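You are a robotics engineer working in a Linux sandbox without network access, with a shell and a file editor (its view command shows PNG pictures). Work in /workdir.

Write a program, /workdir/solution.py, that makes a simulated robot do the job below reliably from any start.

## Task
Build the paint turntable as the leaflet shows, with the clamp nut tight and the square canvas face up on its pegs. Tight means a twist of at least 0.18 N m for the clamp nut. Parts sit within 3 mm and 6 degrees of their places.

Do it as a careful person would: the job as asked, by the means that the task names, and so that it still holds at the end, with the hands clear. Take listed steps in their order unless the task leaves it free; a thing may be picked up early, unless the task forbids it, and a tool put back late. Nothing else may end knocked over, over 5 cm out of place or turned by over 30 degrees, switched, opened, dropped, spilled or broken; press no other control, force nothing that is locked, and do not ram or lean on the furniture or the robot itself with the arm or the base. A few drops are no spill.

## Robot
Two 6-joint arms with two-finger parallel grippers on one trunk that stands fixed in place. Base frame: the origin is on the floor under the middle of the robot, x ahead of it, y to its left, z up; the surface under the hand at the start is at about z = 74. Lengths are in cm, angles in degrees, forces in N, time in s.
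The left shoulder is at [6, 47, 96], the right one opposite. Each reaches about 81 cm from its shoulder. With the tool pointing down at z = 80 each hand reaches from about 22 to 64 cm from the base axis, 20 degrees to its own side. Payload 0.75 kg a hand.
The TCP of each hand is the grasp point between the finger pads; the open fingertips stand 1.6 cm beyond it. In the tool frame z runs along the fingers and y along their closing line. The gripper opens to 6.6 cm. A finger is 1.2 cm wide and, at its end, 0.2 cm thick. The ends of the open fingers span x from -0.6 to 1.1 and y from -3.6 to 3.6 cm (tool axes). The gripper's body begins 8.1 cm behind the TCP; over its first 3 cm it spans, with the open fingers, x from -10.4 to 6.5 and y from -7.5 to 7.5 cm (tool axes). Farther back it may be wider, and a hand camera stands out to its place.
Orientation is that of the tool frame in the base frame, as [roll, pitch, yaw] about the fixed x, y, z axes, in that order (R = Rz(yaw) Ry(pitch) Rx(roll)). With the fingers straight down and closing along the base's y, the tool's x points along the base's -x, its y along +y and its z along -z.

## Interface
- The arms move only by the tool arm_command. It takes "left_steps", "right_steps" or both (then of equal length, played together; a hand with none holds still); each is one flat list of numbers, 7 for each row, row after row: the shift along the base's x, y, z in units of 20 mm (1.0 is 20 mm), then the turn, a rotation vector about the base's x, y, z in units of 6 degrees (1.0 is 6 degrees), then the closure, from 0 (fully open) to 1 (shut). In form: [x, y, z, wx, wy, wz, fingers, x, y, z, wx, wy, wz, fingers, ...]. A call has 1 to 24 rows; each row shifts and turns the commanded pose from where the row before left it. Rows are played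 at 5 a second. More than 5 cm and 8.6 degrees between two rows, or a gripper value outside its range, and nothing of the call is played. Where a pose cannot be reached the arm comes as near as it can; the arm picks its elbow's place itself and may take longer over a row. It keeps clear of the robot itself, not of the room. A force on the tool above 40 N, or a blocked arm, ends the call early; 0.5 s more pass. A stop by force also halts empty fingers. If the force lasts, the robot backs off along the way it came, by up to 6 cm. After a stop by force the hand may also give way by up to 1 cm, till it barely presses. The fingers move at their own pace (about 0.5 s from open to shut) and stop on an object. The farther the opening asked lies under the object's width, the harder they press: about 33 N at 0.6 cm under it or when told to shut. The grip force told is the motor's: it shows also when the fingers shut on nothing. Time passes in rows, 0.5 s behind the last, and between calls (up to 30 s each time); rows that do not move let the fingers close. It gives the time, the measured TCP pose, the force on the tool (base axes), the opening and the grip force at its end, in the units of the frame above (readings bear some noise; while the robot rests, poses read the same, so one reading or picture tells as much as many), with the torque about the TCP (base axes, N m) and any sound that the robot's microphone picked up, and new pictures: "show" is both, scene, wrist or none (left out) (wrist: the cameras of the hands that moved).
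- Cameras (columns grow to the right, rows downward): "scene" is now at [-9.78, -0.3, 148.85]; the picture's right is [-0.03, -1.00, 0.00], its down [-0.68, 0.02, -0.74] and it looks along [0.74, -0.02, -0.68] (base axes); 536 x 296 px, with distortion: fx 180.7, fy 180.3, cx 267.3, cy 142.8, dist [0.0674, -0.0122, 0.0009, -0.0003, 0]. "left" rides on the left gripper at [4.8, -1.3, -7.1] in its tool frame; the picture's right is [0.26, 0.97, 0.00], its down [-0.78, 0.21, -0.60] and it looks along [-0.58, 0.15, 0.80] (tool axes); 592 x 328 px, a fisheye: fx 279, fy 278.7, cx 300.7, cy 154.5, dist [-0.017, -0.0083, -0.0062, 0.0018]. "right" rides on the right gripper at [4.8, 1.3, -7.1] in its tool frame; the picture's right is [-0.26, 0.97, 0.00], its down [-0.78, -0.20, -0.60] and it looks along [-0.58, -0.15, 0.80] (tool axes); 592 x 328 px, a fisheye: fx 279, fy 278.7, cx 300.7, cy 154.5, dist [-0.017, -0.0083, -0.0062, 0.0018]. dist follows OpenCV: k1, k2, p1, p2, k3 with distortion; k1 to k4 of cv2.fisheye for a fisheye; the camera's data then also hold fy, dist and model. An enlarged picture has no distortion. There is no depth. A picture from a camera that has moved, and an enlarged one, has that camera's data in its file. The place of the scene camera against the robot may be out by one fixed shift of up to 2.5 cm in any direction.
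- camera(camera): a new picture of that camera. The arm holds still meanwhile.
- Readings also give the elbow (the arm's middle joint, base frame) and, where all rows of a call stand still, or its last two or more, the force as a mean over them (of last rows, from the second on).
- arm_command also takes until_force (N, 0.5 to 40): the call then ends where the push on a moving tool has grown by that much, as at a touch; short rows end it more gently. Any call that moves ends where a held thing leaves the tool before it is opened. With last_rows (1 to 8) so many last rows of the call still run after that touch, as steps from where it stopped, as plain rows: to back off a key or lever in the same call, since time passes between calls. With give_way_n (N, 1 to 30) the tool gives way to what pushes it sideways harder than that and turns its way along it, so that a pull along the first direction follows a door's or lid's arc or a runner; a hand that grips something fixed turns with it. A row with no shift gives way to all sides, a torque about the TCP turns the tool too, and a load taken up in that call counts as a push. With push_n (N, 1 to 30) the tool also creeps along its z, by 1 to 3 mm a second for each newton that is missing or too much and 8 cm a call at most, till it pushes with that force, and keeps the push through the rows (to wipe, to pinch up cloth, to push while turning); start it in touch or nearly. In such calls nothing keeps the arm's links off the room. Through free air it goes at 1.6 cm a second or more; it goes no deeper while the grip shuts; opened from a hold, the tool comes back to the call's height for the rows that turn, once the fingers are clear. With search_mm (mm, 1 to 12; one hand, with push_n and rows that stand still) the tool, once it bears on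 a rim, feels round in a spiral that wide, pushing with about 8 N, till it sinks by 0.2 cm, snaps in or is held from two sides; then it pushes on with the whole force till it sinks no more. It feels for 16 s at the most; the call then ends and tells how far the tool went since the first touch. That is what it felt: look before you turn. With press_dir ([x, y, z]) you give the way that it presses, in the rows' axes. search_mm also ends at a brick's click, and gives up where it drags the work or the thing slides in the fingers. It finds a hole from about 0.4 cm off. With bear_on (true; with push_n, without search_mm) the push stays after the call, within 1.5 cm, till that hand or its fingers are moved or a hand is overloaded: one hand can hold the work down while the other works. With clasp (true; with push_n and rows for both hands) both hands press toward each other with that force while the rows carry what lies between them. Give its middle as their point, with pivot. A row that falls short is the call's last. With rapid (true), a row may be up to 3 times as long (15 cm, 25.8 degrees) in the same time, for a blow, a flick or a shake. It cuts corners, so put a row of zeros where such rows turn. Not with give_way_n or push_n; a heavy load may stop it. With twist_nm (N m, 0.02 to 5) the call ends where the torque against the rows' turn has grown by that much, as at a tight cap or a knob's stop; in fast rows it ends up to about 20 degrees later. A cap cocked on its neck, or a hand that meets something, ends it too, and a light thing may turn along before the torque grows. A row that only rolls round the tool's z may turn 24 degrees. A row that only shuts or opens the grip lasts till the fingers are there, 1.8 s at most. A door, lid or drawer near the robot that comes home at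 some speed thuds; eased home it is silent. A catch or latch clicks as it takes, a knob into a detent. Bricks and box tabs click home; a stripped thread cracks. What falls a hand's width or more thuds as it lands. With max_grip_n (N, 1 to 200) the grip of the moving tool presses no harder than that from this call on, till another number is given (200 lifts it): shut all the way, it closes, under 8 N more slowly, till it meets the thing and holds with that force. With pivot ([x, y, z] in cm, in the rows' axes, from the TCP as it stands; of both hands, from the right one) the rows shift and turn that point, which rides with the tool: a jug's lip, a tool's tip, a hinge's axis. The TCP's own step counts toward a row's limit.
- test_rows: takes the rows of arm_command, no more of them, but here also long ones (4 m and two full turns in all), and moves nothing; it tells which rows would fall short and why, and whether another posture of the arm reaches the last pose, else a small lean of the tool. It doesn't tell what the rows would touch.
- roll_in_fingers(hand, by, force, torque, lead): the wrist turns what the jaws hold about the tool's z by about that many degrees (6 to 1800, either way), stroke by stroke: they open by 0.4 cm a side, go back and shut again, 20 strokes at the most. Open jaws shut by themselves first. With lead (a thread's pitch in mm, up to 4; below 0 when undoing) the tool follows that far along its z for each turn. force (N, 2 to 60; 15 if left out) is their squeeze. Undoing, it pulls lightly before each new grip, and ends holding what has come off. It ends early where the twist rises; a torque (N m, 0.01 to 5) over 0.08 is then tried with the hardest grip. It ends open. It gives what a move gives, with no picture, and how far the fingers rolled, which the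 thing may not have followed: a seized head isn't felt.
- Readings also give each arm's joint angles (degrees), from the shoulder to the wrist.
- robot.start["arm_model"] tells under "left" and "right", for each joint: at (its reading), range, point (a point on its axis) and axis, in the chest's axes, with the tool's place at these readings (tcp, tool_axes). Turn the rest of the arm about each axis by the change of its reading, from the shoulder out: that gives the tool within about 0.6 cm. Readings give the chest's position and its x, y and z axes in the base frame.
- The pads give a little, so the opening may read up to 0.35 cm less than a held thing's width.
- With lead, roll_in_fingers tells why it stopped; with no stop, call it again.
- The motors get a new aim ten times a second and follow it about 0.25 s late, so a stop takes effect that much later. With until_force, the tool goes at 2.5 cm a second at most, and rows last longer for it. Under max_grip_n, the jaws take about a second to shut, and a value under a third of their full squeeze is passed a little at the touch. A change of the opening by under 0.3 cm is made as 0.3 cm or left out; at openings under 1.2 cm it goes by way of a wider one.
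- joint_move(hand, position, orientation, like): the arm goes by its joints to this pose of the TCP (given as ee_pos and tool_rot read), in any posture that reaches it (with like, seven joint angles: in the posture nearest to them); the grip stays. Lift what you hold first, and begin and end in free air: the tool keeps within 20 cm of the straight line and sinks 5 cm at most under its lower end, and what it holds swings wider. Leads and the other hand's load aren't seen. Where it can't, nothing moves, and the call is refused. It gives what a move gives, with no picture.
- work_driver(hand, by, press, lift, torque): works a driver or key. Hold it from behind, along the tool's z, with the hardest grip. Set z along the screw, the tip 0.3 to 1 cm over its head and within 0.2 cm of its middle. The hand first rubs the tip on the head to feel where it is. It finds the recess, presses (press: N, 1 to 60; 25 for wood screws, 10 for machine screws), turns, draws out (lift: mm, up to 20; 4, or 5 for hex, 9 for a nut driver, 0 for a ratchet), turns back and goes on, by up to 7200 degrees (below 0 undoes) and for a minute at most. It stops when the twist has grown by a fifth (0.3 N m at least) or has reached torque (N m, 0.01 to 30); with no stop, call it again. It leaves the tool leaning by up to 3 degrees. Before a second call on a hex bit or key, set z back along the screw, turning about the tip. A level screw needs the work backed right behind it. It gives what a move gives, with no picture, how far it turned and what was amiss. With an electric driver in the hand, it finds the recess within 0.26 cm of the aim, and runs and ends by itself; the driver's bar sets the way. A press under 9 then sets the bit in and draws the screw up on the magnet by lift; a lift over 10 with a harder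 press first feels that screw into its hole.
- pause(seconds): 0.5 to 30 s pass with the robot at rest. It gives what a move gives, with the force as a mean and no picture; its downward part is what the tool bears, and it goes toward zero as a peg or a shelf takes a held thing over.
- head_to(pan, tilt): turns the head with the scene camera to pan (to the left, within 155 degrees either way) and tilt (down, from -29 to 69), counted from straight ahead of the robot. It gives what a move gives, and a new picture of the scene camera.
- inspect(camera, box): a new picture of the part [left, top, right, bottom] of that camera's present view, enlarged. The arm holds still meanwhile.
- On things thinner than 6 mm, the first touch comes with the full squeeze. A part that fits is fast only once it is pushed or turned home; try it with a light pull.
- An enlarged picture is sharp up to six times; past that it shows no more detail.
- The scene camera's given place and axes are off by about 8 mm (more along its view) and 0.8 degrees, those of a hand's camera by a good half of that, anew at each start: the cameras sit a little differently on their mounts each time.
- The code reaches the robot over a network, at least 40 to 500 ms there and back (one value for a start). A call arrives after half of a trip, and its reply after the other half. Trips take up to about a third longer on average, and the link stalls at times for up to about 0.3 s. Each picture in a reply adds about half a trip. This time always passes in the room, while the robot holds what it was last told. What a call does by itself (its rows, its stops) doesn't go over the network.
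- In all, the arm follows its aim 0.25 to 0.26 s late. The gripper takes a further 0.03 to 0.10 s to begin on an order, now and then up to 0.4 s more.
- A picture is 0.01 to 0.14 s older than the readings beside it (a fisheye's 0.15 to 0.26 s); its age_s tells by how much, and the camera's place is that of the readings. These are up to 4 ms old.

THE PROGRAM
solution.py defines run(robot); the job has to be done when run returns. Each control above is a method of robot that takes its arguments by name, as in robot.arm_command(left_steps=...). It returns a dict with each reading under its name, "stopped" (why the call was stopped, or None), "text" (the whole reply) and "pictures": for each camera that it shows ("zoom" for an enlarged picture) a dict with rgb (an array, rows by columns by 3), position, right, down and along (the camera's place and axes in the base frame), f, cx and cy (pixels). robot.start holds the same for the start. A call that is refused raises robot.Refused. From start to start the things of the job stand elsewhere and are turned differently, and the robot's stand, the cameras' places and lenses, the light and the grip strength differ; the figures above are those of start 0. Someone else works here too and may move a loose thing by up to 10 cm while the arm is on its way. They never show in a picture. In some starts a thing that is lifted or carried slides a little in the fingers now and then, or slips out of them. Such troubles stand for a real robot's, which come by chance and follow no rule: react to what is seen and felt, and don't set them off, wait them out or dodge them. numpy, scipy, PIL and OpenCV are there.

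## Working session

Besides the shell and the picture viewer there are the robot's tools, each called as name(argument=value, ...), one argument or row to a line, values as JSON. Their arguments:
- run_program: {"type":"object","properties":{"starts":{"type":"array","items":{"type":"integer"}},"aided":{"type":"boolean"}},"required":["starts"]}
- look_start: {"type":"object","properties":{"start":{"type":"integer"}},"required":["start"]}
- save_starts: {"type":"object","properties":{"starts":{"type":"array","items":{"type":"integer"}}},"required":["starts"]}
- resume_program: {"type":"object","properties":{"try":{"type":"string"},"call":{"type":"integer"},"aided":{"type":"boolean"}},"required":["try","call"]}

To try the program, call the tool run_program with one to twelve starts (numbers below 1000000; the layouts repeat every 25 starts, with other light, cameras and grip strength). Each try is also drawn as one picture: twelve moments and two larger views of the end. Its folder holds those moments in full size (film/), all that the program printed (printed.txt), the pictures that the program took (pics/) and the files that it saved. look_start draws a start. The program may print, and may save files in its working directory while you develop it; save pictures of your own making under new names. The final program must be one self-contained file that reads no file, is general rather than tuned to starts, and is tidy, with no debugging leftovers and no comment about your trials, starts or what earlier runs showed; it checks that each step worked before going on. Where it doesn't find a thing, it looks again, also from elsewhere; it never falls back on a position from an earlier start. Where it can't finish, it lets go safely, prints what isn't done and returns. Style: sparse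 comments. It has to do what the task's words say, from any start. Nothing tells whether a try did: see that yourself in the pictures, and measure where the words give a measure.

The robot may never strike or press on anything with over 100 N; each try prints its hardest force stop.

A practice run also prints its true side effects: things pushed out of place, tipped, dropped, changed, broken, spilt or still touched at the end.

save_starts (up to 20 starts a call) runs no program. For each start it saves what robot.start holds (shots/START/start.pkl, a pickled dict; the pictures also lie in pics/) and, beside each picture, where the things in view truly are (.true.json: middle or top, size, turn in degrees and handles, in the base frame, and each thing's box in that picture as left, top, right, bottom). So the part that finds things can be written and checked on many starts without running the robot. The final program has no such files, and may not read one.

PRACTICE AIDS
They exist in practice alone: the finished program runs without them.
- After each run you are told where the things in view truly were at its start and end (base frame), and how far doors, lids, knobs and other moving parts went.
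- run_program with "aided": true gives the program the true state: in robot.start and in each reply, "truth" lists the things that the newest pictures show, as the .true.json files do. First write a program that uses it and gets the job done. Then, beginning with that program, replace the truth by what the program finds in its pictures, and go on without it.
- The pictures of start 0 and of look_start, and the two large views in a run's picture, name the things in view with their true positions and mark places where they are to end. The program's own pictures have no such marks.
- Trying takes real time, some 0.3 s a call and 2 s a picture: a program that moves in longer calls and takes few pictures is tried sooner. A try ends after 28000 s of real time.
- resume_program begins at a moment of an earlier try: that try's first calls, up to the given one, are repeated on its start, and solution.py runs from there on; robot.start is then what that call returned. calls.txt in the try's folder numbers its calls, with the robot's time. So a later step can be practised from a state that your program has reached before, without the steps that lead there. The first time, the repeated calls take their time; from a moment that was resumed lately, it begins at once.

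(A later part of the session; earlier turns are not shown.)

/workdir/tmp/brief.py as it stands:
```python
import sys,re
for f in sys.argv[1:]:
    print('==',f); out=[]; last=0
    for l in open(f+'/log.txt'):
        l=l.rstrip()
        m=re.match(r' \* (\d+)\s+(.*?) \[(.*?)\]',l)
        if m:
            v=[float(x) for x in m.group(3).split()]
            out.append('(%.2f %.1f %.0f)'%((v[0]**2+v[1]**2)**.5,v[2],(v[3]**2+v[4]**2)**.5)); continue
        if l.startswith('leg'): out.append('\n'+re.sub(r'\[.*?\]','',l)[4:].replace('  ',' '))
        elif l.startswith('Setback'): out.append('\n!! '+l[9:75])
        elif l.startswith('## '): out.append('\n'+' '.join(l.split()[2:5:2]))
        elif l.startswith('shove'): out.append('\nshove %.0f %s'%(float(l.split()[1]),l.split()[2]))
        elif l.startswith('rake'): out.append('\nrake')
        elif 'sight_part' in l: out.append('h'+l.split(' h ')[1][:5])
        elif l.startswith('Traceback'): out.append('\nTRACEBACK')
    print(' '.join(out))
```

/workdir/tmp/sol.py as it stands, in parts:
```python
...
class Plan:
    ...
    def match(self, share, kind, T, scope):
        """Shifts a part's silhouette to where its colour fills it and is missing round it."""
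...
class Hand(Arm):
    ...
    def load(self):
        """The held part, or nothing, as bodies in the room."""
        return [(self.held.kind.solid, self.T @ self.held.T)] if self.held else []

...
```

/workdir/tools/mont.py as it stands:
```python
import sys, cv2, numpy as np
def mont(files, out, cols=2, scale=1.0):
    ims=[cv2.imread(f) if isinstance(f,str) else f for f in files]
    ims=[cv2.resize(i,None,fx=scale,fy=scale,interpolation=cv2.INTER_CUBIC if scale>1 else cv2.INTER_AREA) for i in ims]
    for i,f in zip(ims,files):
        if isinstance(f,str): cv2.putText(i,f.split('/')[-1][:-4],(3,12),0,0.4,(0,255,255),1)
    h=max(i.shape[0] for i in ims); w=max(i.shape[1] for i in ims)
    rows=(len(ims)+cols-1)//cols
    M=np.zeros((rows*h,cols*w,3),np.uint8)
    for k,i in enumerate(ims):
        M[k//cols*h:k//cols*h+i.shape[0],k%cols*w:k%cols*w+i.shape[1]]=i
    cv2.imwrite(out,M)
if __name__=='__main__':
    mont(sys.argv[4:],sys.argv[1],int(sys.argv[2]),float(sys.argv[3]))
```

```bash
cd /workdir; python tmp/brief.py runs/076_start53 | cut -c1-330 | head -22; grep -n -A48 'checkpoint s3' runs/076_start53/log.txt | cut -c1-210
```

```text
== runs/076_start53

s0 54 
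thrust bearing left lean 26 True 0.0  (0.13 4.4 0) (0.03 3.4 1) (0.04 2.5 4) h2.49  h2.44  h-0.06 
s1 119 
hub left lean 30 True 0.0  (0.28 3.4 2) (0.14 2.2 1) (0.05 0.5 4) h0.07  
s2 158 
yellow arm left lean 10 True 0.0  (0.34 4.9 2) (0.14 1.1 1) (0.02 -0.0 0) h-0.03 
s3 189 
blue arm left lean 10 True 45.0  
shove 45 left 
blue arm left lean 10 True 0.0  (0.33 3.8 2) (0.18 1.2 3) (0.12 0.6 6) (0.17 1.1 3) (0.09 0.9 10) (0.22 0.7 3) (1.76 -3.1 15) (0.22 -0.4 9) (1.40 -2.2 30) (0.53 3.2 18) (1.69 2.4 15) (0.20 1.6 1) (0.03 -0.1 1) h-0.10 
s4 319 
washer left lean 18 True 0.0  
washer left lean 26 True 0.0  (0.49 2.7 1) (0.10 2.1 1) (0.06 0.8 0) h0.04  
s5 357 
clamp nut left lean 18 True 0.0  (0.20 1.9 1) (0.04 1.7 1) (0.01 0.8 0) h0.54  h0.75  h0.74  h0.73  h0.73  h0.73  
!! the clamp nut does not get tight h0.78  h0.75  h0.73  h0.74  h0.74  h0.74  
!! the clamp nut does not get tight h0.78  h0.75  h0.74  h0.74  h0.73  h0.74  
!! the clamp nut does not get tight h0.76  h0.76  h0.74  h0.74  h0.75  h0.74  
!! the clamp nut does not get tight h0.78  h0.75  h0.74  h0.73  h0.73  h0.73  
!! the clamp nut does not get tight h0.79  h0.74  h0.73  h0.73  h0.73  h0.73  
55:## checkpoint s3 call 189 clock 331.5
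56-leg blue arm left [-4.54  0.    1.98] lean 10 True 45.0 [40.37 -4.08 80.3 ]
57-shove 45.0 left 0.9225432214919154 23
58-   check_base 0.69[-0.03 -0.17  0.06  0.18  0.03  0.  ] 0.3s
59-   check_rotor 0.86[ 0.01 -0.01  2.83 -0.35 -0.04 25.05] 0.3s
60-leg blue arm left [-4.54  0.    1.98] lean 10 True 0.0 [40.23 -4.13 80.29]
61-   spot 196 blue arm True 0.90[54.29 32.91 75.43] tilt 3[([54.5, 32.8, 75.5], -115.0, 0)] 0.5s
62-   spot 196 peg True 0.80[42.43 34.79 76.97] tilt 1[([42.7, 34.5, 77.0], -121.0, 0)] 0.3s
63-   spot 198 blue arm True 0.84[54.27 32.96 75.34] tilt 5[([54.5, 32.8, 75.5], -115.0, 0)] 0.4s
64-   pick 206 True gap 2.34 score 0.74 crooked False [-0.23 -0.08 -0.28  0.73 -4.24  0.22] 25.2s
65-   check_base 0.67[-0.04 -0.14  0.02  0.19 -0.34  0.17] 0.3s
66-   check_rotor 0.90[ 0.04 -0.02  2.8   0.02 -0.14 25.3 ] 0.1s
67- * 210  blue arm [-0.31  0.12  3.84  0.11  1.66  0.01] 0.62 gap 2.34 [39.92 -4.02 84.65] [([40.6, -4.0, 84.6], 115.0, 3)]
68-   check_base 0.67[-0.07 -0.11  0.02  0.09 -0.23  0.07] 0.2s
69-   check_rotor 0.57[ 0.07 -0.02  2.83 -0.54 -0.02 25.09] 0.2s
70- * 216  blue arm [ 0.08 -0.16  1.23  0.25  2.72 -0.39] 0.78 gap 2.34 [40.33 -4.23 82.07] [([40.8, -4.0, 80.8], 25.0, 0), ([40.9, -4.1, 82.0], 115.0, 3)]
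71-   check_base 0.66[-0.18 -0.21 -0.03  0.11 -0.53 -0.03] 0.3s
72-   check_rotor 0.41[ 0.09 -0.08  2.83 -0.23 -0.07 25.83] 0.2s
73- * 225  blue arm [ 0.12 -0.01  0.58 -0.48 -6.37 -1.11] 0.60 gap 2.31 [40.16 -4.25 81.37] [([40.8, -4.0, 80.8], 25.0, 0), ([40.6, -4.1, 81.5], 115.0, 3)]
74-   check_base 0.69[-0.04 -0.12  0.04  0.11 -0.3   0.18] 0.3s
75-   check_rotor 0.55[-0.    0.    2.8  -0.06  0.15 24.77] 0.2s
76- * 230  blue arm [-0.1  -0.14  1.14 -1.35  3.08  2.19] 0.76 gap 2.31 [40.12 -4.2  81.97] [([40.8, -4.0, 80.8], 25.0, 0), ([40.7, -4.1, 81.9], 117.0, 3)]
77-   check_base 0.69[-0.08 -0.11 -0.05  0.06 -0.49 -0.2 ] 0.3s
78-   check_rotor 0.53[ 0.07 -0.04  2.84  0.08  0.38 19.07] 0.2s
79- * 242  blue arm [-0.03 -0.09  0.86 -7.39 -5.99  5.7 ] 0.79 gap 2.31 [40.12 -4.13 81.64] [([40.9, -4.1, 80.8], 22.0, 0), ([40.7, -4.0, 81.6], 114.0, 9)]
80-   check_base 0.72[-0.04 -0.06  0.03 -0.15 -0.37 -0.07] 0.2s
81-   check_rotor 0.60[ 0.01 -0.03  2.8  -0.26  0.3  15.56] 0.1s
82- * 251  blue arm [-0.16  0.15  0.71 -2.52 -1.42  4.19] 0.77 gap 2.31 [40.04 -3.84 81.52] [([40.8, -3.9, 80.8], 16.0, 0), ([40.6, -3.8, 81.5], 110.0, 3)]
83-   check_base 0.60[ 0.1  -0.09  0.03 -0.06  0.09  0.12] 0.3s
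84-   check_rotor 0.27[ 0.01 -0.03  2.8  -0.26  0.3  15.56] 0.2s
85- * 271  blue arm [-0.97  1.47 -3.08 14.7   2.43 -1.45] 0.32 gap 2.31 [39.44 -2.74 77.73] []
86-   check_base 0.64[-0.01 -0.07 -0.01  0.09 -0.06 -0.04] 0.2s
87-   check_rotor 0.14[ 0.01 -0.03  2.8  -0.26  0.3  15.56] 0.1s
88- * 280  blue arm [-0.    0.22 -0.38  9.18  0.56 -0.17] 0.26 gap 2.31 [40.27 -3.92 80.39] [([40.8, -4.0, 80.8], 15.0, 0)]
89-   check_base 0.65[-0.02 -0.08 -0.01  0.1  -0.06 -0.04] 0.2s
90-   check_rotor 0.12[ 0.01 -0.03  2.8  -0.26  0.3  15.56] 0.2s
91- * 282  blue arm [-0.07  1.4  -2.25 29.52  5.65  1.82] 0.38 gap 2.31 [40.25 -2.95 78.45] []
92-   check_base 0.64[-0.16 -0.15 -0.02  0.18  0.18 -0.23] 0.3s
93-   check_rotor 0.77[-0.03 -0.09  2.82  0.53  0.08 14.57] 0.2s
94- * 291  blue arm [  0.5   -0.19   3.24 -17.73  -4.88   2.78] 0.36 gap 2.31 [40.53 -4.24 84.  ] []
95-   check_base 0.62[-0.08 -0.13  0.   -0.12 -0.08 -0.09] 0.3s
96-   check_rotor 0.47[ 0.03 -0.04  2.83  0.01  0.51 14.54] 0.2s
97- * 304  blue arm [  0.41  -1.64   2.4  -15.15  -2.4    0.08] 0.45 gap 2.31 [40.6 -5.6 83.2] []
98-   check_base 0.65[-0.14 -0.01 -0.05 -0.05 -0.44 -0.41] 0.3s
99-   check_rotor 0.58[ 0.09  0.03  2.79  0.02  0.36 13.87] 0.2s
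100- * 309  blue arm [ 0.1  -0.17  1.65  0.47  0.41  0.64] 0.49 gap 2.31 [40.28 -4.1  82.37] [([40.8, -4.0, 80.8], 15.0, 0)]
101-   check_base 0.68[ 0.06 -0.07  0.06 -0.29  0.28 -0.04] 0.2s
102-   check_rotor 0.37[-0.05  0.    2.8  -0.49 -0.36 13.91] 0.1s
103- * 315  blue arm [ 0.02 -0.02 -0.13  0.46 -0.36 -0.66] 0.49 gap 2.31 [40.28 -3.99 80.71] [([40.8, -4.0, 80.8], 15.0, 0)]
```

```bash
cd /workdir && python tmp/brief.py runs/076_start30 | cut -c1-330 | head -16; grep -n -A42 'checkpoint s2' runs/076_start30/log.txt | cut -c1-210
```

```text
== runs/076_start30

s0 54 
thrust bearing left lean 26 False 0.0  
thrust bearing right lean 26 True 0.0  (0.08 4.6 1) (0.04 3.2 1) (0.07 2.7 1) (0.06 3.2 1) (0.09 2.7 1) (0.08 3.2 1) (0.07 2.7 1) (0.06 3.4 1) (0.06 2.7 2) h2.58  h2.43  h0.02  
s1 186 
hub left lean 34 False 0.0  
hub right lean 26 True 0.0  (0.27 3.9 0) (0.06 2.3 0) (0.04 0.5 0) h0.06  
s2 242 
yellow arm left lean 49 True 0.0  (0.10 4.5 1) (0.20 1.5 1) (0.11 1.3 1) (0.07 1.6 1) (0.12 1.3 1) (0.03 1.5 1) (0.12 1.2 1) (0.62 0.2 16) (0.63 0.2 16) h-0.46 
!! the yellow arm did not stay in its place h0.00  
s3 339 
rake 
blue arm left lean 34 True -45.0  
shove -45 left 
blue arm left lean 34 True 0.0  (0.17 3.7 0) (0.03 1.6 1) (0.12 0.7 1) (0.01 0.7 1) (0.12 0.6 1) (0.06 0.8 1) (0.09 0.1 1) h0.01  
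62:## checkpoint s2 call 242 clock 397.8
63-route 7.308024234750487 10
64-leg yellow arm left [-5.19  0.    1.81] lean 49 True 0.0 [56.26 -9.37 80.3 ]
65-   spot 245 yellow arm True 0.85[60.35 20.44 75.56] tilt 1[([59.8, 21.0, 75.5], -90.0, 0)] 0.7s
66-   spot 245 washer False 0.85[53.92 26.53 75.07] tilt 1[([53.2, 27.0, 75.1], -167.0, 0)] 0.1s
67-   spot 245 blue arm True 0.62[69.8  25.33 75.61] tilt 1[([69.1, 26.0, 75.5], 97.0, 0)] 0.6s
68-   spot 245 peg True 0.60[52.68 19.41 76.97] tilt 1[([52.3, 20.3, 77.0], 11.0, 0)] 0.4s
69-   spot 247 yellow arm True 0.71[60.35 20.43 75.57] tilt 1[([59.8, 21.0, 75.5], -90.0, 0)] 0.5s
70-   pick 253 True gap 2.31 score 0.82 crooked False [-0.02 -0.03  0.05  1.01 -0.26  0.55] 16.5s
71-   check_base 0.77[ 0.06 -0.12  0.05  0.13 -0.59  0.36] 0.2s
72-   check_rotor 0.64[ 0.05 -0.01  2.86  0.13  0.01 22.37] 0.2s
73- * 256  yellow arm [ 0.02 -0.1   4.52  0.53  0.59  0.01] 0.72 gap 2.31 [56.32 -9.56 85.42] [([55.9, -9.0, 85.3], -67.0, 1)]
74-   check_base 0.63[ 0.08 -0.38  0.24  0.11 -0.74  0.4 ] 0.3s
75-   check_rotor 0.75[ 0.05  0.13  2.7  -0.14 -0.08 21.54] 0.2s
76- * 267  yellow arm [-0.01  0.2   1.49 -0.31  0.54  1.13] 0.69 gap 2.31 [56.29 -9.36 82.41] [([55.9, -8.9, 82.3], -67.0, 0)]
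77-   check_base 0.58[ 0.11 -0.42  0.05  0.17 -0.67 -0.12] 0.3s
78-   check_rotor 0.68[ 0.03 -0.    2.81 -0.2   0.21 22.98] 0.2s
79- * 279  yellow arm [-0.01  0.11  1.28 -0.01 -1.33 -0.36] 0.65 gap 2.31 [56.3  -9.63 82.12] [([55.9, -9.0, 82.0], -68.0, 2)]
80-   check_base 0.62[ 0.11 -0.35  0.06  0.22 -0.53 -0.07] 0.3s
81-   check_rotor 0.70[ 0.02  0.    2.82 -0.22  0.08 23.76] 0.2s
82- * 284  yellow arm [ 0.03 -0.06  1.55 -0.76 -0.83 -0.47] 0.70 gap 2.31 [56.34 -9.72 82.43] [([55.9, -9.2, 82.3], -67.0, 1)]
83-   check_base 0.59[ 0.07 -0.4   0.08  0.13 -0.59 -0.07] 0.3s
84-   check_rotor 0.69[ 0.02 -0.03  2.78 -0.22  0.25 22.36] 0.2s
85- * 294  yellow arm [ 0.06 -0.1   1.34 -1.34 -0.16  0.97] 0.67 gap 2.31 [56.34 -9.81 82.19] [([55.9, -9.2, 82.1], -67.0, 1)]
86-   check_base 0.59[ 0.07 -0.31  0.04  0.29 -0.49  0.01] 0.3s
87-   check_rotor 0.67[ 0.01 -0.01  2.82 -0.29  0.4  23.94] 0.2s
88- * 298  yellow arm [ 0.01 -0.03  1.5   0.6  -0.63 -1.3 ] 0.68 gap 2.31 [56.28 -9.67 82.35] [([55.8, -9.1, 82.2], -68.0, 0)]
89-   check_base 0.59[ 0.1  -0.3   0.06  0.26 -0.62  0.12] 0.3s
90-   check_rotor 0.66[ 0.03 -0.06  2.79 -0.27  0.24 25.93] 0.2s
91- * 305  yellow arm [ 0.09 -0.08  1.22 -0.15  0.65 -2.65] 0.70 gap 2.31 [56.41 -9.76 82.06] [([56.0, -9.2, 82.0], -67.0, 1)]
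92-   check_base 0.59[ 0.04 -0.21  0.09  0.46 -0.4   0.46] 0.3s
93-   check_rotor 0.26[ 0.03 -0.06  2.79 -0.27  0.24 25.93] 0.2s
94- * 314  yellow arm [ 0.25 -0.57  0.22 13.6   7.94 -2.42] 0.76 gap 2.31 [ 56.61 -10.32  81.07] [([55.9, -9.1, 82.4], -66.0, 2)]
95-   check_base 0.60[ 0.04 -0.21  0.1   0.46 -0.4   0.47] 0.3s
96-   check_rotor 0.26[ 0.03 -0.06  2.79 -0.27  0.24 25.93] 0.3s
97- * 316  yellow arm [ 0.31 -0.55  0.24 13.53  7.98 -2.12] 0.77 gap 2.31 [ 56.66 -10.3   81.1 ] [([55.9, -9.1, 82.4], -66.0, 2)]
98-   check_base 0.30[ 0.04 -0.21  0.1   0.46 -0.4   0.47] 0.3s
99-   check_rotor 0.19[ 0.03 -0.06  2.79 -0.27  0.24 25.93] 0.3s
100-   sight_part 321 yellow arm h -0.46 score 0.22[] 2.2s
101-Setback: the yellow arm did not stay in its place
102-witness 0.27 2438 [-0.98  0.74 -0.   -0.01  0.    0.81]
103-witness 0.71 2710 [-1.01  4.2  -0.    0.   -0.    1.57]
104-   check_base 0.72[-0.02 -0.09  0.05  0.15  0.27 -0.08] 0.2s
```

```bash
cd /workdir && ls runs/076_start30/dbg_3[012]* runs/076_start53/dbg_2[4-9]* runs/076_start53/dbg_3[01]* | tr '\n' ' '; python tools/mont.py tmp/m.png 3 0.75 runs/076_start30/dbg_298_.jpg runs/076_start30/dbg_305_.jpg runs/076_start30/dbg_314_.jpg runs/076_start53/dbg_242_.jpg runs/076_start53/dbg_251_.jpg runs/076_start53/dbg_271_.jpg runs/076_start53/dbg_291_.jpg runs/076_start53/dbg_309_.jpg runs/076_start53/dbg_315_.jpg
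```

```text
runs/076_start30/dbg_305_.jpg runs/076_start30/dbg_314_.jpg runs/076_start30/dbg_316_.jpg runs/076_start30/dbg_321_sight.jpg runs/076_start53/dbg_242_.jpg runs/076_start53/dbg_251_.jpg runs/076_start53/dbg_271_.jpg runs/076_start53/dbg_280_.jpg runs/076_start53/dbg_282_.jpg runs/076_start53/dbg_291_.jpg runs/076_start53/dbg_304_.jpg runs/076_start53/dbg_309_.jpg runs/076_start53/dbg_315_.jpg runs/076_start53/dbg_319_sight.jpg 
```

View /workdir/tmp/m.png

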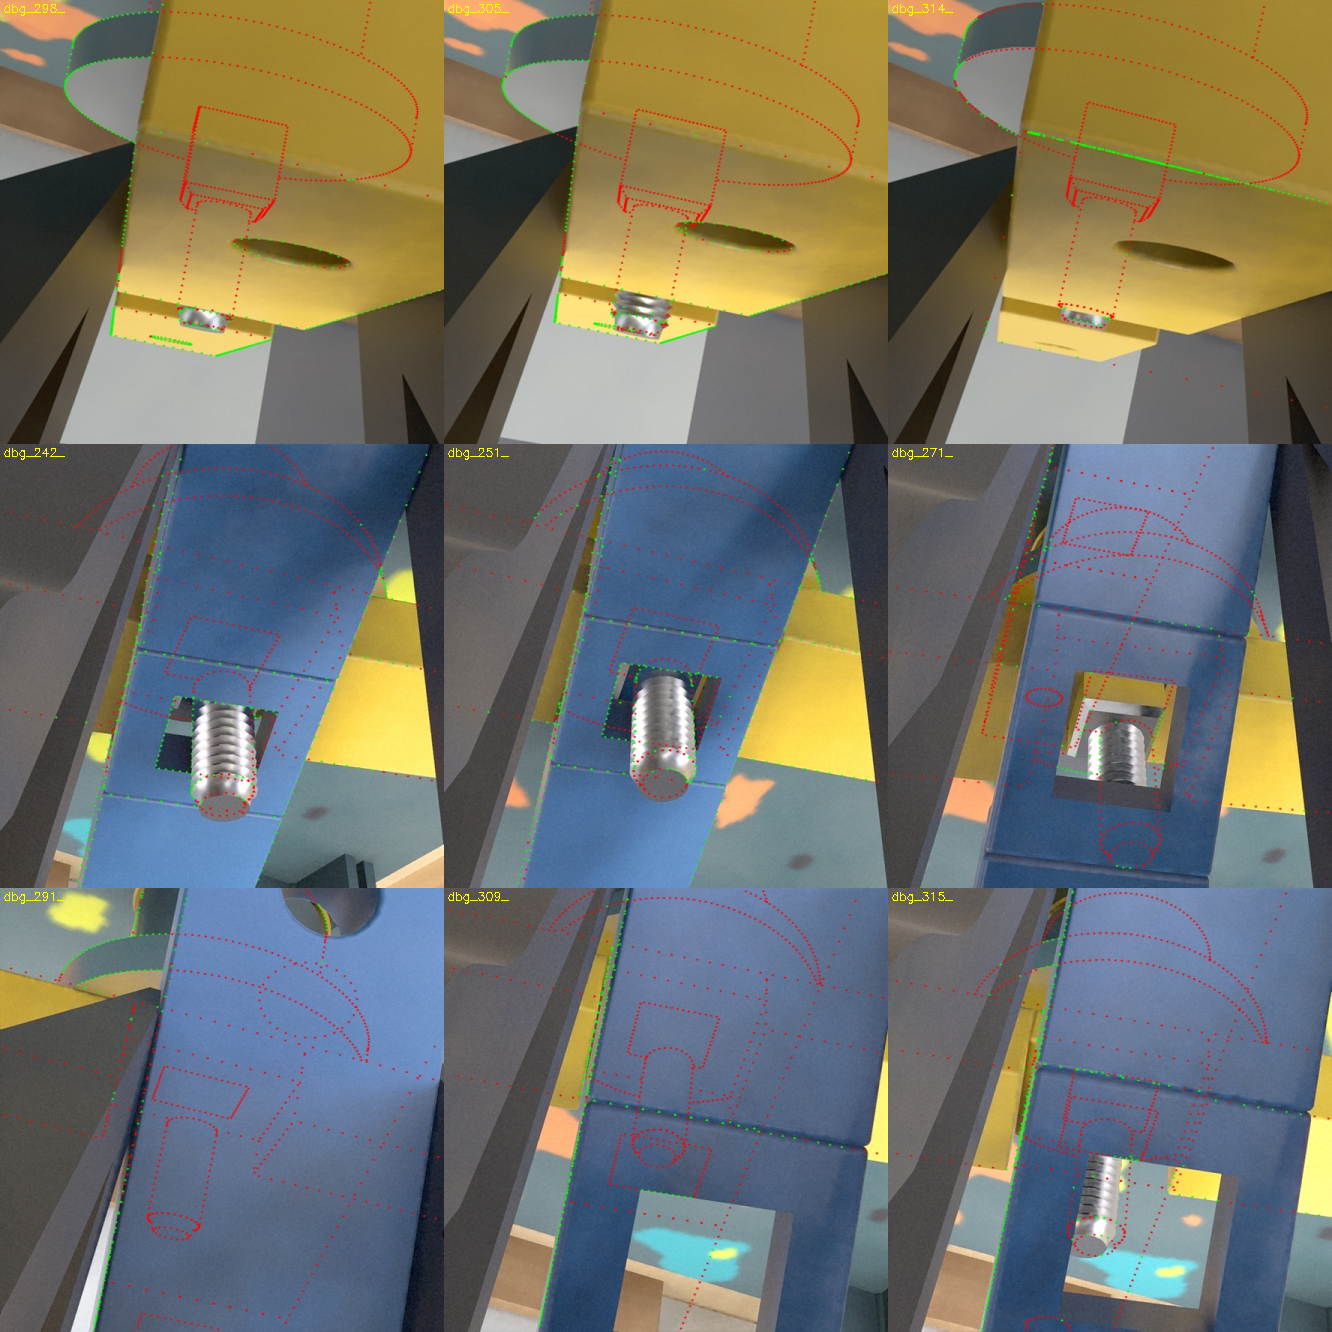

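```bash
cd /workdir && ls runs/076_start53 | grep -v -E '^(dbg|view|state)_' ; sed -n '248,275p' runs/076_start53/calls.txt | cut -c1-260; cat src/d_vision.py
```

```text
calls.txt
film
film.png
log.txt
pics
printed.txt
solution.py
248 427.2 s arm_command
249 428.7 s arm_command
250 428.9 s camera
251 429.2 s inspect
252 431.3 s arm_command
253 432.8 s arm_command
254 434.4 s arm_command
255 435.9 s arm_command
256 437.4 s arm_command
257 438.9 s arm_command
258 440.6 s arm_command
259 442.1 s arm_command
260 443.6 s arm_command
261 445.1 s arm_command
262 446.6 s arm_command
263 448.1 s arm_command
264 449.6 s arm_command
265 451.1 s arm_command
266 452.6 s arm_command
267 454.2 s arm_command
268 455.8 s arm_command
269 457.3 s arm_command
270 457.5 s camera
271 457.8 s inspect
272 460.5 s arm_command
273 462.0 s arm_command
274 463.5 s arm_command
275 465.0 s arm_command
# ---------------------------------------------------------------- pictures and outline fitting

class View:
    """A picture; T is the camera's pose as far as it is known, `blind` marks pixels not to be used."""

    def __init__(self, picture):
        self.rgb = np.asarray(picture["rgb"])
        tone = np.float32(255) * (self.rgb.astype(np.float32) / 255) ** np.float32(0.7)
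        self.tone = cv2.GaussianBlur(tone, (0, 0), 0.8)
        axes = np.array([picture["right"], picture["down"], picture["along"]], float).T
        self.T = pose(picture["position"], turn(rotvec(axes)))
        self.f = np.array([picture["f"], picture.get("fy", picture["f"])], float)
        self.centre = np.array([picture["cx"], picture["cy"]], float)
        self.model, self.dist = picture.get("model"), picture.get("dist")
        self.height, self.width = self.rgb.shape[:2]
        self.maps, self.body, self.screen, self.whole = {}, None, None, self
        self.blind = np.zeros((self.height, self.width), np.uint8)
        if self.model == "fisheye":
            self.centre -= 0.5
            v, u = np.mgrid[:self.height, :self.width]
            self.blind[np.hypot(u - self.width / 2, v - self.height / 2) > 0.48 * self.width] = 1

    def project(self, P):
        """Pixels of points given in the camera's axes."""
        if self.model == "fisheye":
            r = np.maximum(np.hypot(P[..., 0], P[..., 1]), 1e-9)
            t = np.minimum(np.arctan2(r, P[..., 2]), 1.35)
            k, s = self.dist, t * t
            xy = P[..., :2] * (t * (1 + s * (k[0] + s * (k[1] + s * (k[2] + s * k[3])))) / r)[..., None]
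        else:
            xy = P[..., :2] / np.maximum(P[..., 2:], 1e-3)
            if self.model:
                s = np.minimum((xy ** 2).sum(-1, keepdims=True), 3.5)
                xy = xy * (1 + s * (self.dist[0] + s * self.dist[1]))
        return self.centre + self.f * xy

    def pixels(self, points):
        return self.project(apply(inv(self.T), points))

    def usable(self, uv, margin=2):
        inside = ((uv >= margin) & (uv <= [self.width - 1 - margin, self.height - 1 - margin])).all(-1)
        at = np.where(inside[..., None], np.rint(uv), 0).astype(int)
        return inside & (self.blind[at[..., 1], at[..., 0]] == 0)

    def sample(self, image, uv):
        uv = uv.astype(np.float32)
        return cv2.remap(image, uv[..., 0], uv[..., 1], cv2.INTER_LINEAR, borderMode=cv2.BORDER_REPLICATE)


class Trace:
    """A body's outline laid over a picture, with the picture's edges found across it."""

    def __init__(self, view, body, T, reach, screen=None):
        eye = view.T[:3, 3]
        edges = body.edges(apply(inv(T), eye))
        world = moved(T, edges)
        self.all = len(edges)
        uv = view.pixels(world[:, :3])
        keep = view.usable(uv) & ((world[:, :3] - eye) @ view.T[:3, 2] > 1)
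        for other in filter(None, (screen, view.screen)):
            keep &= ~other.hides(world[:, :3], eye)
        self.view, self.local, world, self.uv = view, edges[keep, :3], world[keep], uv[keep]
        along = unit(view.pixels(world[:, :3] + 0.01 * world[:, 3:]) - self.uv)
        self.normal = along[:, ::-1] * [1, -1]
        self.shift, self.strength = np.zeros((2, len(along), 4))
        if len(along):
            self.find_edges(along, reach)

    def find_edges(self, along, reach):
        ticks = np.arange(-reach - 2, reach + 3)
        line = self.uv[:, None] + self.normal[:, None] * ticks[:, None]
        colour = sum(self.view.sample(self.view.tone, line + k * along[:, None]) for k in (-1.5, 0, 1.5)) / 3
        slope = np.linalg.norm(colour[:, 2:] - colour[:, :-2], axis=2) / 2
        a, b, c = slope[:, :-2], slope[:, 1:-1], slope[:, 2:]
        peak = np.where((b > a) & (b >= c) & self.view.usable(line[:, 2:-2], 0), b, 0)
        where = ticks[2:-2] + 0.5 * (a - c) / np.minimum(a - 2 * b + c, -1e-6)
        best = np.argsort(-peak, axis=1)[:, :4]
        self.shift = np.take_along_axis(where, best, 1)
        peak = np.maximum(np.take_along_axis(peak, best, 1) - 1.0, 0)
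        self.strength = peak ** 2 / (peak ** 2 + 9.0)

    def across(self, T):
        return ((self.view.pixels(apply(T, self.local)) - self.uv) * self.normal).sum(1)

    def misses(self, T, spread):
        """For each point the distance to its likeliest edge, and how well that edge matches."""
        gap = self.shift - self.across(T)[:, None]
        match = self.strength * np.exp(-0.5 * (gap / spread) ** 2)
        best = match.argmax(1)[:, None]
        return np.take_along_axis(gap, best, 1)[:, 0], np.take_along_axis(match, best, 1)[:, 0]

    def slopes(self, T):
        now = self.across(T)
        return np.array([self.across(nudged(T, x)) - now for x in np.eye(6) * 1e-4]).T * 1e4


class Fit:
    """The pose T at which a body's outline best matches the pictures, held near `prior` by `sigma`."""

    def __init__(self, views, body, start, sigma, reaches=(10, 4), prior=None, screen=None):
        self.T, self.score, self.count, self.seen = start, 0.0, 0, 0.0
        prior = start if prior is None else prior
        sigma = np.asarray(sigma, float)
        held = np.diag(1 / sigma ** 2) if sigma.ndim == 1 else np.linalg.inv(sigma)
        self.cov = np.linalg.inv(held)
        for reach in reaches:
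            traces = [Trace(view, view.body or body, self.T, reach, screen) for view in views]
            whole = sum(t.all for t in traces)
            traces = [t for t in traces if len(t.uv)]
            if sum(len(t.uv) for t in traces) < 12:
                self.score, self.count = 0.0, 0
                return
            J = np.vstack([t.slopes(self.T) for t in traces])
            for spread in np.maximum(reach * np.array([0.6, 0.5, 0.4, 0.3, 0.25, 0.2]), 0.8):
                miss, match = np.hstack([t.misses(self.T, spread) for t in traces])
                weight = match / (2 * spread) ** 2
                normal = J.T @ (J * weight[:, None]) + held
                self.T = nudged(self.T, np.linalg.solve(normal, J.T @ (weight * miss) - held @ offset(self.T, prior)))
        self.cov = np.linalg.inv(normal)
        match = np.hstack([t.misses(self.T, 1.0)[1] for t in traces])
        self.score, self.count, self.seen = match.mean(), len(match), len(match) / whole


def edge_maps(view, slack):
    """For eight directions, how clearly an edge runs across that direction near each pixel."""
    if slack not in view.maps:
        gx, gy = (cv2.Sobel(view.tone, cv2.CV_32F, a, 1 - a, ksize=3) / 8 for a in (1, 0))
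        xx, xy, yy = (cv2.blur((a * b).sum(2), (3, 3)) for a, b in ((gx, gx), (gx, gy), (gy, gy)))
        disc = cv2.getStructuringElement(cv2.MORPH_ELLIPSE, (2 * slack + 1,) * 2)
        maps = []
        for k in range(8):
            c, s = np.float32(np.cos(k * np.pi / 4)), np.float32(np.sin(k * np.pi / 4))
            aligned = np.maximum((xx - yy) * c + 2 * xy * s - 0.6 * (xx + yy), 0) * 2.5
            clear = aligned / (aligned + 25)
            maps.append(0.7 * cv2.dilate(clear, disc) + 0.3 * cv2.blur(clear, (slack + 1 | 1,) * 2))
        view.maps[slack] = np.where(view.blind, 0.25, np.array(maps))
    return view.maps[slack]


def search(view, body, poses, shifts, slack, keep=3, screen=None):
    """The best few of `poses` moved by any of `shifts`, by how much of the outline falls on edges."""
    maps, eye, found = edge_maps(view, slack), view.T[:3, 3], []
    for T in poses:
        world = moved(T, body.edges(apply(inv(T), eye)))
        for other in filter(None, (screen, view.screen)):
            world = world[~other.hides(world[:, :3], eye)]
        world = world[::len(world) // 150 + 1]
        if not len(world):
            continue
        along = view.pixels(world[:, :3] + 0.01 * world[:, 3:]) - view.pixels(world[:, :3])
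        bins = np.rint(np.arctan2(-along[:, 0], along[:, 1]) / (np.pi / 8)).astype(int) % 8
        uv = np.rint(view.pixels(world[None, :, :3] + shifts[:, None])).astype(int)
        at = np.clip(uv, 0, [view.width - 1, view.height - 1])
        score = np.where((at == uv).all(2), maps[bins, at[..., 1], at[..., 0]], 0.2).mean(1)
        for _ in range(keep):
            best = score.argmax()
            found.append((score[best], shifted(T, shifts[best])))
            score[np.abs(uv[:, ::8] - uv[best, ::8]).mean((1, 2)) < slack] = 0
    return [T for _, T in sorted(found, key=lambda item: -item[0])[:keep]]


def lattice(step, *halves):
    return np.array(list(itertools.product(*[step * np.arange(-int(h / step), int(h / step) + 1) for h in halves])))
```

```bash
cd /workdir && ls runs/076_start53/pics | sed -n '60,100p' | tr '\n' ' '; ls runs/076_start53/pics | wc -l
```

```text
076_zoom.png 085_zoom.json 085_zoom.png 087_left.json 087_left.png 088_zoom.json 088_zoom.png 091_left.json 091_left.png 092_zoom.json 092_zoom.png 1008_right.json 1008_right.png 1009_zoom.json 1009_zoom.png 1020_right.json 1020_right.png 1021_zoom.json 1021_zoom.png 1031_right.json 1031_right.png 1032_zoom.json 1032_zoom.png 1036_right.json 1036_right.png 1042_zoom.json 1042_zoom.png 1044_right.json 1044_right.png 1046_zoom.json 1046_zoom.png 1047_zoom.json 1047_zoom.png 1048_zoom.json 1048_zoom.png 1049_zoom.json 1049_zoom.png 104_left.json 104_left.png 1051_left.json 1051_left.png 596
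```

```bash
cd /workdir && cat > tmp/a1.py <<'E'
from dev import *
import glob
fs=sorted(glob.glob('runs/076_start53/pics/*_left.png'),key=lambda f:int(f.split('/')[-1].split('_')[0]))
fs=[f for f in fs if 205<int(f.split('/')[-1].split('_')[0])<322]
print([f.split('/')[-1] for f in fs])
for f in fs:
    p=json.load(open(f[:-4]+'.json')); print(f.split('/')[-1],np.round(p['position'],2),np.round(p['along'],2))
mont('tmp/m.png',3,0.75,fs[:15])
E
cat tools/mont.py | head -20; python - < tmp/a1.py
```

```text
import sys, cv2, numpy as np
def mont(files, out, cols=2, scale=1.0):
    ims=[cv2.imread(f) if isinstance(f,str) else f for f in files]
    ims=[cv2.resize(i,None,fx=scale,fy=scale,interpolation=cv2.INTER_CUBIC if scale>1 else cv2.INTER_AREA) for i in ims]
    for i,f in zip(ims,files):
        if isinstance(f,str): cv2.putText(i,f.split('/')[-1][:-4],(3,12),0,0.4,(0,255,255),1)
    h=max(i.shape[0] for i in ims); w=max(i.shape[1] for i in ims)
    rows=(len(ims)+cols-1)//cols
    M=np.zeros((rows*h,cols*w,3),np.uint8)
    for k,i in enumerate(ims):
        M[k//cols*h:k//cols*h+i.shape[0],k%cols*w:k%cols*w+i.shape[1]]=i
    cv2.imwrite(out,M)
if __name__=='__main__':
    mont(sys.argv[4:],sys.argv[1],int(sys.argv[2]),float(sys.argv[3]))
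['212_left.png', '217_left.png', '222_left.png', '228_left.png', '231_left.png', '233_left.png', '241_left.png', '245_left.png', '251_left.png', '261_left.png', '266_left.png', '279_left.png', '288_left.png', '309_left.png', '319_left.png', '321_left.png']
212_left.png [30.75 -1.23 89.86] [ 0.69 -0.15 -0.71]
217_left.png [30.65 -1.24 88.78] [ 0.69 -0.15 -0.71]
222_left.png [30.29 -1.06 93.36] [ 0.69 -0.16 -0.71]
228_left.png [31.34  2.19 94.73] [ 0.22 -0.73 -0.65]
231_left.png [50.89 22.44 90.18] [ 0.18  0.67 -0.72]
233_left.png [51.19 22.67 85.68] [ 0.16  0.69 -0.71]
241_left.png [51.57 23.26 87.92] [ 0.12  0.65 -0.75]
245_left.png [35.39  4.68 92.67] [ 0.38 -0.57 -0.73]
251_left.png [35.74  4.47 90.21] [ 0.38 -0.56 -0.73]
261_left.png [34.95  4.45 89.17] [ 0.43 -0.56 -0.71]
266_left.png [35.57  4.26 90.23] [ 0.37 -0.54 -0.75]
279_left.png [35.41  4.03 89.15] [ 0.39 -0.51 -0.76]
288_left.png [36.82  3.64 90.17] [ 0.27 -0.44 -0.86]
309_left.png [37.18  4.21 89.09] [ 0.21 -0.41 -0.89]
319_left.png [37.29  5.5  90.9 ] [ 0.27 -0.61 -0.74]
321_left.png [37.29  5.49 90.9 ] [ 0.27 -0.61 -0.74][ WARN:0@1.112] global loadsave.cpp:275 findDecoder imread_('t'): can't open/read file: check file path/integrity
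[ WARN:0@1.112] global loadsave.cpp:275 findDecoder imread_('m'): can't open/read file: check file path/integrity
[ WARN:0@1.112] global loadsave.cpp:275 findDecoder imread_('p'): can't open/read file: check file path/integrity
[ WARN:0@1.112] global loadsave.cpp:275 findDecoder imread_('m'): can't open/read file: check file path/integrity
[ WARN:0@1.112] global loadsave.cpp:275 findDecoder imread_('p'): can't open/read file: check file path/integrity
[ WARN:0@1.112] global loadsave.cpp:275 findDecoder imread_('n'): can't open/read file: check file path/integrity
[ WARN:0@1.112] global loadsave.cpp:275 findDecoder imread_('g'): can't open/read file: check file path/integrity
Traceback (most recent call last):
  File "<stdin>", line 8, in <module>
  File "/workdir/tools/mont.py", line 4, in mont
    ims=[cv2.resize(i,None,fx=scale,fy=scale,interpolation=cv2.INTER_CUBIC if scale>1 else cv2.INTER_AREA) for i in ims]
                                                                              ^^^^^^^
TypeError: '>' not supported between instances of 'list' and 'int'
```

```bash
cd /workdir && P=runs/076_start53/pics; python tools/mont.py tmp/m.png 2 1.0 $P/251_left.png $P/261_left.png $P/279_left.png $P/288_left.png $P/309_left.png $P/319_left.png
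```

```text
(no output)
```

View /workdir/tmp/m.png

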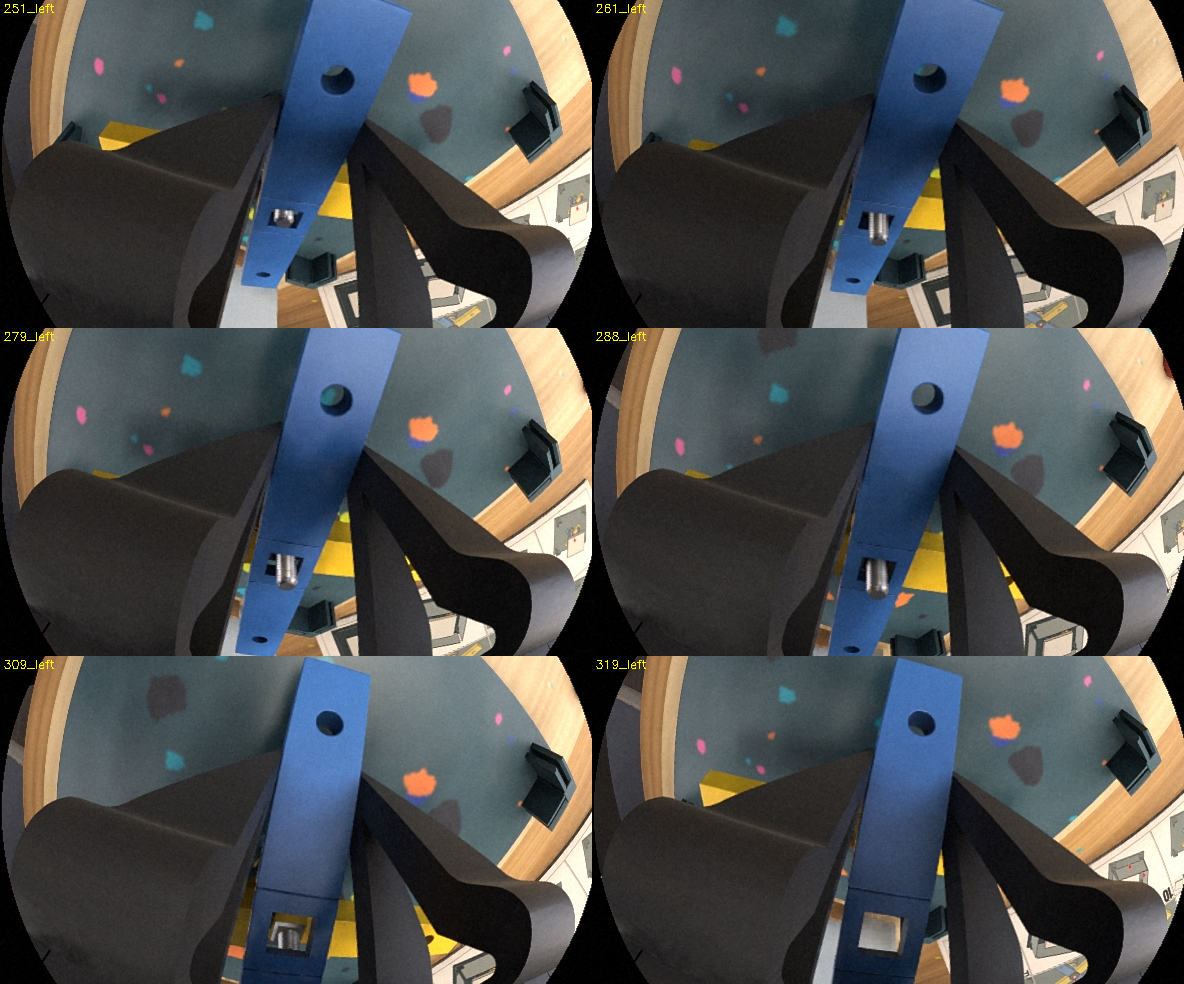

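```bash
cd /workdir && python - <<'E'
import glob,re,collections
d=collections.defaultdict(list); e=collections.defaultdict(list)
for f in sorted(glob.glob('runs/07[3-6]*/log.txt')):
    for l in open(f):
        m=re.match(r'\s+sight_part (\d+) (.*?) h (\S+) score (\d\.\d\d)',l)
        if m: d[m.group(2)].append((float(m.group(4)),float(m.group(3)),f[5:16],m.group(1)))
        m=re.match(r' \* (\d+)\s+(.*?) \[(.*?)\] (\d\.\d\d)',l)
        if m: e[m.group(2)].append((float(m.group(4)),f[5:16],m.group(1)))
for k,v in d.items():
    v.sort(); print(k,len(v),'median',v[len(v)//2][0],[(a,b,c[1:3]+c[9:],n) for a,b,c,n in v[:5]])
print()
for k,v in e.items():
    v.sort(); print(k,len(v),'median',v[len(v)//2][0],[(a,c[1:3]+c[9:],n) for a,c,n in v[:(11 if 'blue' in k else 5)]])
E
for s in 60 37; do echo == $s; grep -n -B12 -A9 'a peg has left' runs/076_start$s/log.txt | cut -c1-190; done
```

```text
thrust bearing 51 median 0.65 [(0.47, -0.02, '7527', '122'), (0.5, -0.07, '7436', '120'), (0.5, -0.04, '7429', '131'), (0.5, -0.04, '7557', '126'), (0.5, -0.04, '7561', '125')]
hub 13 median 0.72 [(0.54, 0.09, '7444', '154'), (0.6, 0.12, '7643', '173'), (0.64, 0.01, '7531', '171'), (0.68, 0.03, '7441', '159'), (0.7, 0.05, '7533', '149')]
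yellow arm 14 median 0.89 [(0.22, -0.46, '7630', '321'), (0.71, -0.01, '7643', '424'), (0.83, -0.03, '7653', '189'), (0.84, -0.01, '7531', '222'), (0.85, 0.0, '7630', '339')]
blue arm 13 median 0.84 [(0.3, -0.1, '7653', '319'), (0.74, 0.01, '7643', '482'), (0.8, -0.0, '7441', '251'), (0.81, 0.01, '7533', '242'), (0.82, -0.01, '7531', '273')]
washer 13 median 0.74 [(0.7, 0.06, '7557', '305'), (0.71, 0.0, '7686', '344'), (0.71, 0.05, '7643', '568'), (0.72, 0.01, '7441', '303'), (0.73, -0.01, '7533', '278')]
clamp nut 141 median 0.79 [(0.33, 0.54, '7653', '387'), (0.53, 0.02, '7527', '529'), (0.55, 0.04, '7441', '445'), (0.57, 0.74, '7686', '380'), (0.58, 0.98, '7653', '907')]
peg 50 median 0.71 [(0.57, -0.05, '7686', '574'), (0.64, -0.05, '7686', '536'), (0.65, 0.05, '7686', '612'), (0.66, -0.08, '7660', '740'), (0.66, -0.06, '7686', '653')]

thrust bearing 57 median 0.61 [(0.56, '7557', '70'), (0.57, '7557', '84'), (0.57, '7686', '68'), (0.57, '7686', '71'), (0.58, '7557', '74')]
hub 39 median 0.73 [(0.41, '7557', '143'), (0.68, '7441', '141'), (0.69, '7533', '134'), (0.7, '7441', '137'), (0.7, '7637', '136')]
yellow arm 71 median 0.78 [(0.57, '7653', '173'), (0.59, '7441', '175'), (0.61, '7441', '186'), (0.65, '7630', '279'), (0.67, '7630', '294')]
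blue arm 97 median 0.78 [(0.26, '7653', '280'), (0.32, '7653', '271'), (0.36, '7653', '291'), (0.38, '7653', '282'), (0.45, '7653', '304'), (0.49, '7653', '309'), (0.49, '7653', '315'), (0.6, '7653', '225'), (0.62, '7653', '210'), (0.66, '7533', '207'), (0.67, '7557', '236')]
washer 51 median 0.65 [(0.47, '7444', '254'), (0.55, '7686', '327'), (0.55, '7686', '330'), (0.56, '7441', '265'), (0.56, '7531', '291')]
clamp nut 39 median 0.75 [(0.67, '7660', '445'), (0.67, '7660', '455'), (0.68, '7531', '327'), (0.69, '7686', '361'), (0.69, '7686', '376')]
peg 150 median 0.68 [(0.59, '7686', '532'), (0.59, '7686', '570'), (0.59, '7686', '638'), (0.6, '7686', '552'), (0.6, '7686', '608')]
canvas 39 median 0.84 [(0.73, '7643', '921'), (0.75, '7686', '703'), (0.76, '7660', '870'), (0.77, '7660', '833'), (0.77, '7660', '854')]
wall 168 median 0.86 [(0.7, '7441', '825'), (0.71, '7441', '836'), (0.71, '7637', '919'), (0.71, '7643', '1038'), (0.71, '7686', '873')]
== 60
315- * 736  peg [ 0.01 -0.08  0.43 -2.55 -0.56 -0.03] 0.67 gap 2.23 [41.9  -9.1  83.14] [([41.7, -9.1, 82.9], -80.0, 2)]
316-   check_base 0.71[ 0.05 -0.23  0.19  0.76 -0.53  0.73] 0.2s
317-   check_rotor 0.62[   0.12    0.15    2.84   -0.29   -0.11 -140.47] 0.5s
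318-   sight_part 740 peg h -0.08 score 0.66[([41.7, -9.2, 82.4], -79.0, 0)] 2.7s
319-shove 5.462116020843663 right 0.8320934552057857 36
320-   check_base 0.64[-0.01 -0.08  0.01 -0.06 -0.1  -0.09] 0.8s
321-   check_rotor 0.67[   0.05   -0.02    2.84    0.53   -0.09 -134.92] 1.4s
322-witness 0.71 2172 [ 0.   -0.02 -0.    0.   -0.    0.04]
323-   sight_built 748 peg [ 0.08 -0.02 -0.01 -1.08 -1.46  0.02] score 0.72[ 41.43 -18.3   82.5 ][([41.3, -18.5, 82.4], -44.0, 0)] 0.1s
324-   sight_built 748 peg [ 0.05  0.08 -0.15  0.48  1.1   0.  ] score 0.80[ 50.54 -18.26  82.42][([50.4, -18.5, 82.4], -69.0, 0)] 0.1s
325-   sight_built 748 peg [ 0.06  0.19  0.81 -2.39  1.83 -0.01] score 0.28[50.58 -8.99 83.39][] 0.1s
326-   sight_built 748 peg [ 0.08 -0.01  0.02 -0.49 -1.69  0.01] score 0.80[41.42 -9.27 82.54][([41.3, -9.5, 82.4], -74.0, 0)] 0.1s
327:Setback: a peg has left its hole
328-witness 0.71 2177 [ 0. -0. -0.  0. -0. -0.]
329-   check_base 0.72[-0.02 -0.03  0.01 -0.17  0.03 -0.29] 0.4s
330-   check_rotor 0.82[   0.09   -0.03    2.78    0.52    0.1  -134.57] 1.2s
331-witness 0.71 2176 [-0.  0.  0.  0. -0. -0.]
332-   sight_built 755 peg [ 0.09  0.   -0.04 -1.06 -1.49  0.04] score 0.73[ 41.51 -18.33  82.4 ][([41.3, -18.5, 82.4], -44.0, 0)] 0.1s
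333-   sight_built 755 peg [ 0.04  0.06 -0.13  0.7   0.96  0.01] score 0.80[ 50.6  -18.28  82.36][([50.4, -18.5, 82.4], -69.0, 0)] 0.1s
334-   sight_built 755 peg [ 0.06  0.19  0.86 -2.16  1.59 -0.  ] score 0.27[50.59 -8.99 83.38][] 0.1s
335-   sight_built 755 peg [ 0.09  0.03  0.04 -0.71 -1.66  0.  ] score 0.80[41.44 -9.27 82.51][([41.3, -9.5, 82.4], -74.0, 0)] 0.1s
336-   survey peg[ 36.8 -20.4  77.2]0.26 5.6s
== 37
301-   sight_part 641 peg h -0.06 score 0.68[([49.5, 2.2, 82.4], -96.0, 0)] 2.7s
302-shove -56.66833483299858 right 1.739394752565734 12
303-   check_base 0.62[-0.02 -0.09 -0.14 -0.18  0.04  0.18] 0.3s
304-   check_rotor 0.72[  -0.04    0.02    2.86    0.79   -0.12 -139.15] 1.3s
305-shove 4.139854157843529 right 1.0898284777666818 26
306-   check_base 0.72[ 0.04 -0.22  0.01 -0.27 -0.07 -0.05] 0.3s
307-   check_rotor 0.68[   0.04    0.06    2.8     0.45    0.55 -135.88] 0.9s
308-witness 0.69 2126 [-0.04 -0.06 -0.   -0.    0.    0.01]
309-   sight_built 654 peg [ 0.08  0.01  0.09 -0.69 -1.73 -0.04] score 0.76[46.62 -7.99 82.53][([46.2, -8.5, 82.4], 27.0, 0)] 0.1s
310-   sight_built 654 peg [ 0.05  0.06  0.84 -1.19  2.29  0.04] score 0.25[55.79 -8.02 83.32][] 0.1s
311-   sight_built 654 peg [ 0.07 -0.    0.01 -0.25 -0.59 -0.01] score 0.78[55.81  0.93 82.57][([55.4, 0.4, 82.4], -153.0, 0)] 0.1s
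312-   sight_built 654 peg [ 0.07  0.07  0.02 -0.54 -1.48 -0.  ] score 0.79[46.73  1.12 82.55][([46.3, 0.6, 82.4], 179.0, 0)] 0.1s
313:Setback: a peg has left its hole
314-witness 0.70 2113 [ 0.    0.   -0.    0.    0.    0.01]
315-   check_base 0.75[ 0.09 -0.19 -0.12 -0.13 -0.04  0.01] 0.2s
316-   check_rotor 0.82[   0.      0.04    2.85    0.38   -0.19 -136.23] 0.8s
317-witness 0.69 2101 [-0.    0.   -0.    0.    0.   -0.01]
318-   sight_built 661 peg [ 0.08 -0.02  0.06 -0.23 -1.04 -0.01] score 0.76[46.58 -7.97 82.58][([46.2, -8.5, 82.4], 27.0, 0)] 0.1s
319-   sight_built 661 peg [ 0.03 -0.05  0.82  0.25  2.39  0.  ] score 0.26[55.71 -8.18 83.4 ][] 0.1s
320-   sight_built 661 peg [ 0.07  0.02  0.02  0.39 -1.16 -0.  ] score 0.78[55.77  0.93 82.59][([55.4, 0.4, 82.4], -153.0, 0)] 0.1s
321-   sight_built 661 peg [ 0.07  0.03  0.08 -0.06 -1.87  0.02] score 0.80[46.69  1.12 82.6 ][([46.3, 0.6, 82.4], 179.0, 0)] 0.1s
322-   survey peg[56.4  6.7 77.4]0.41 5.5s
```

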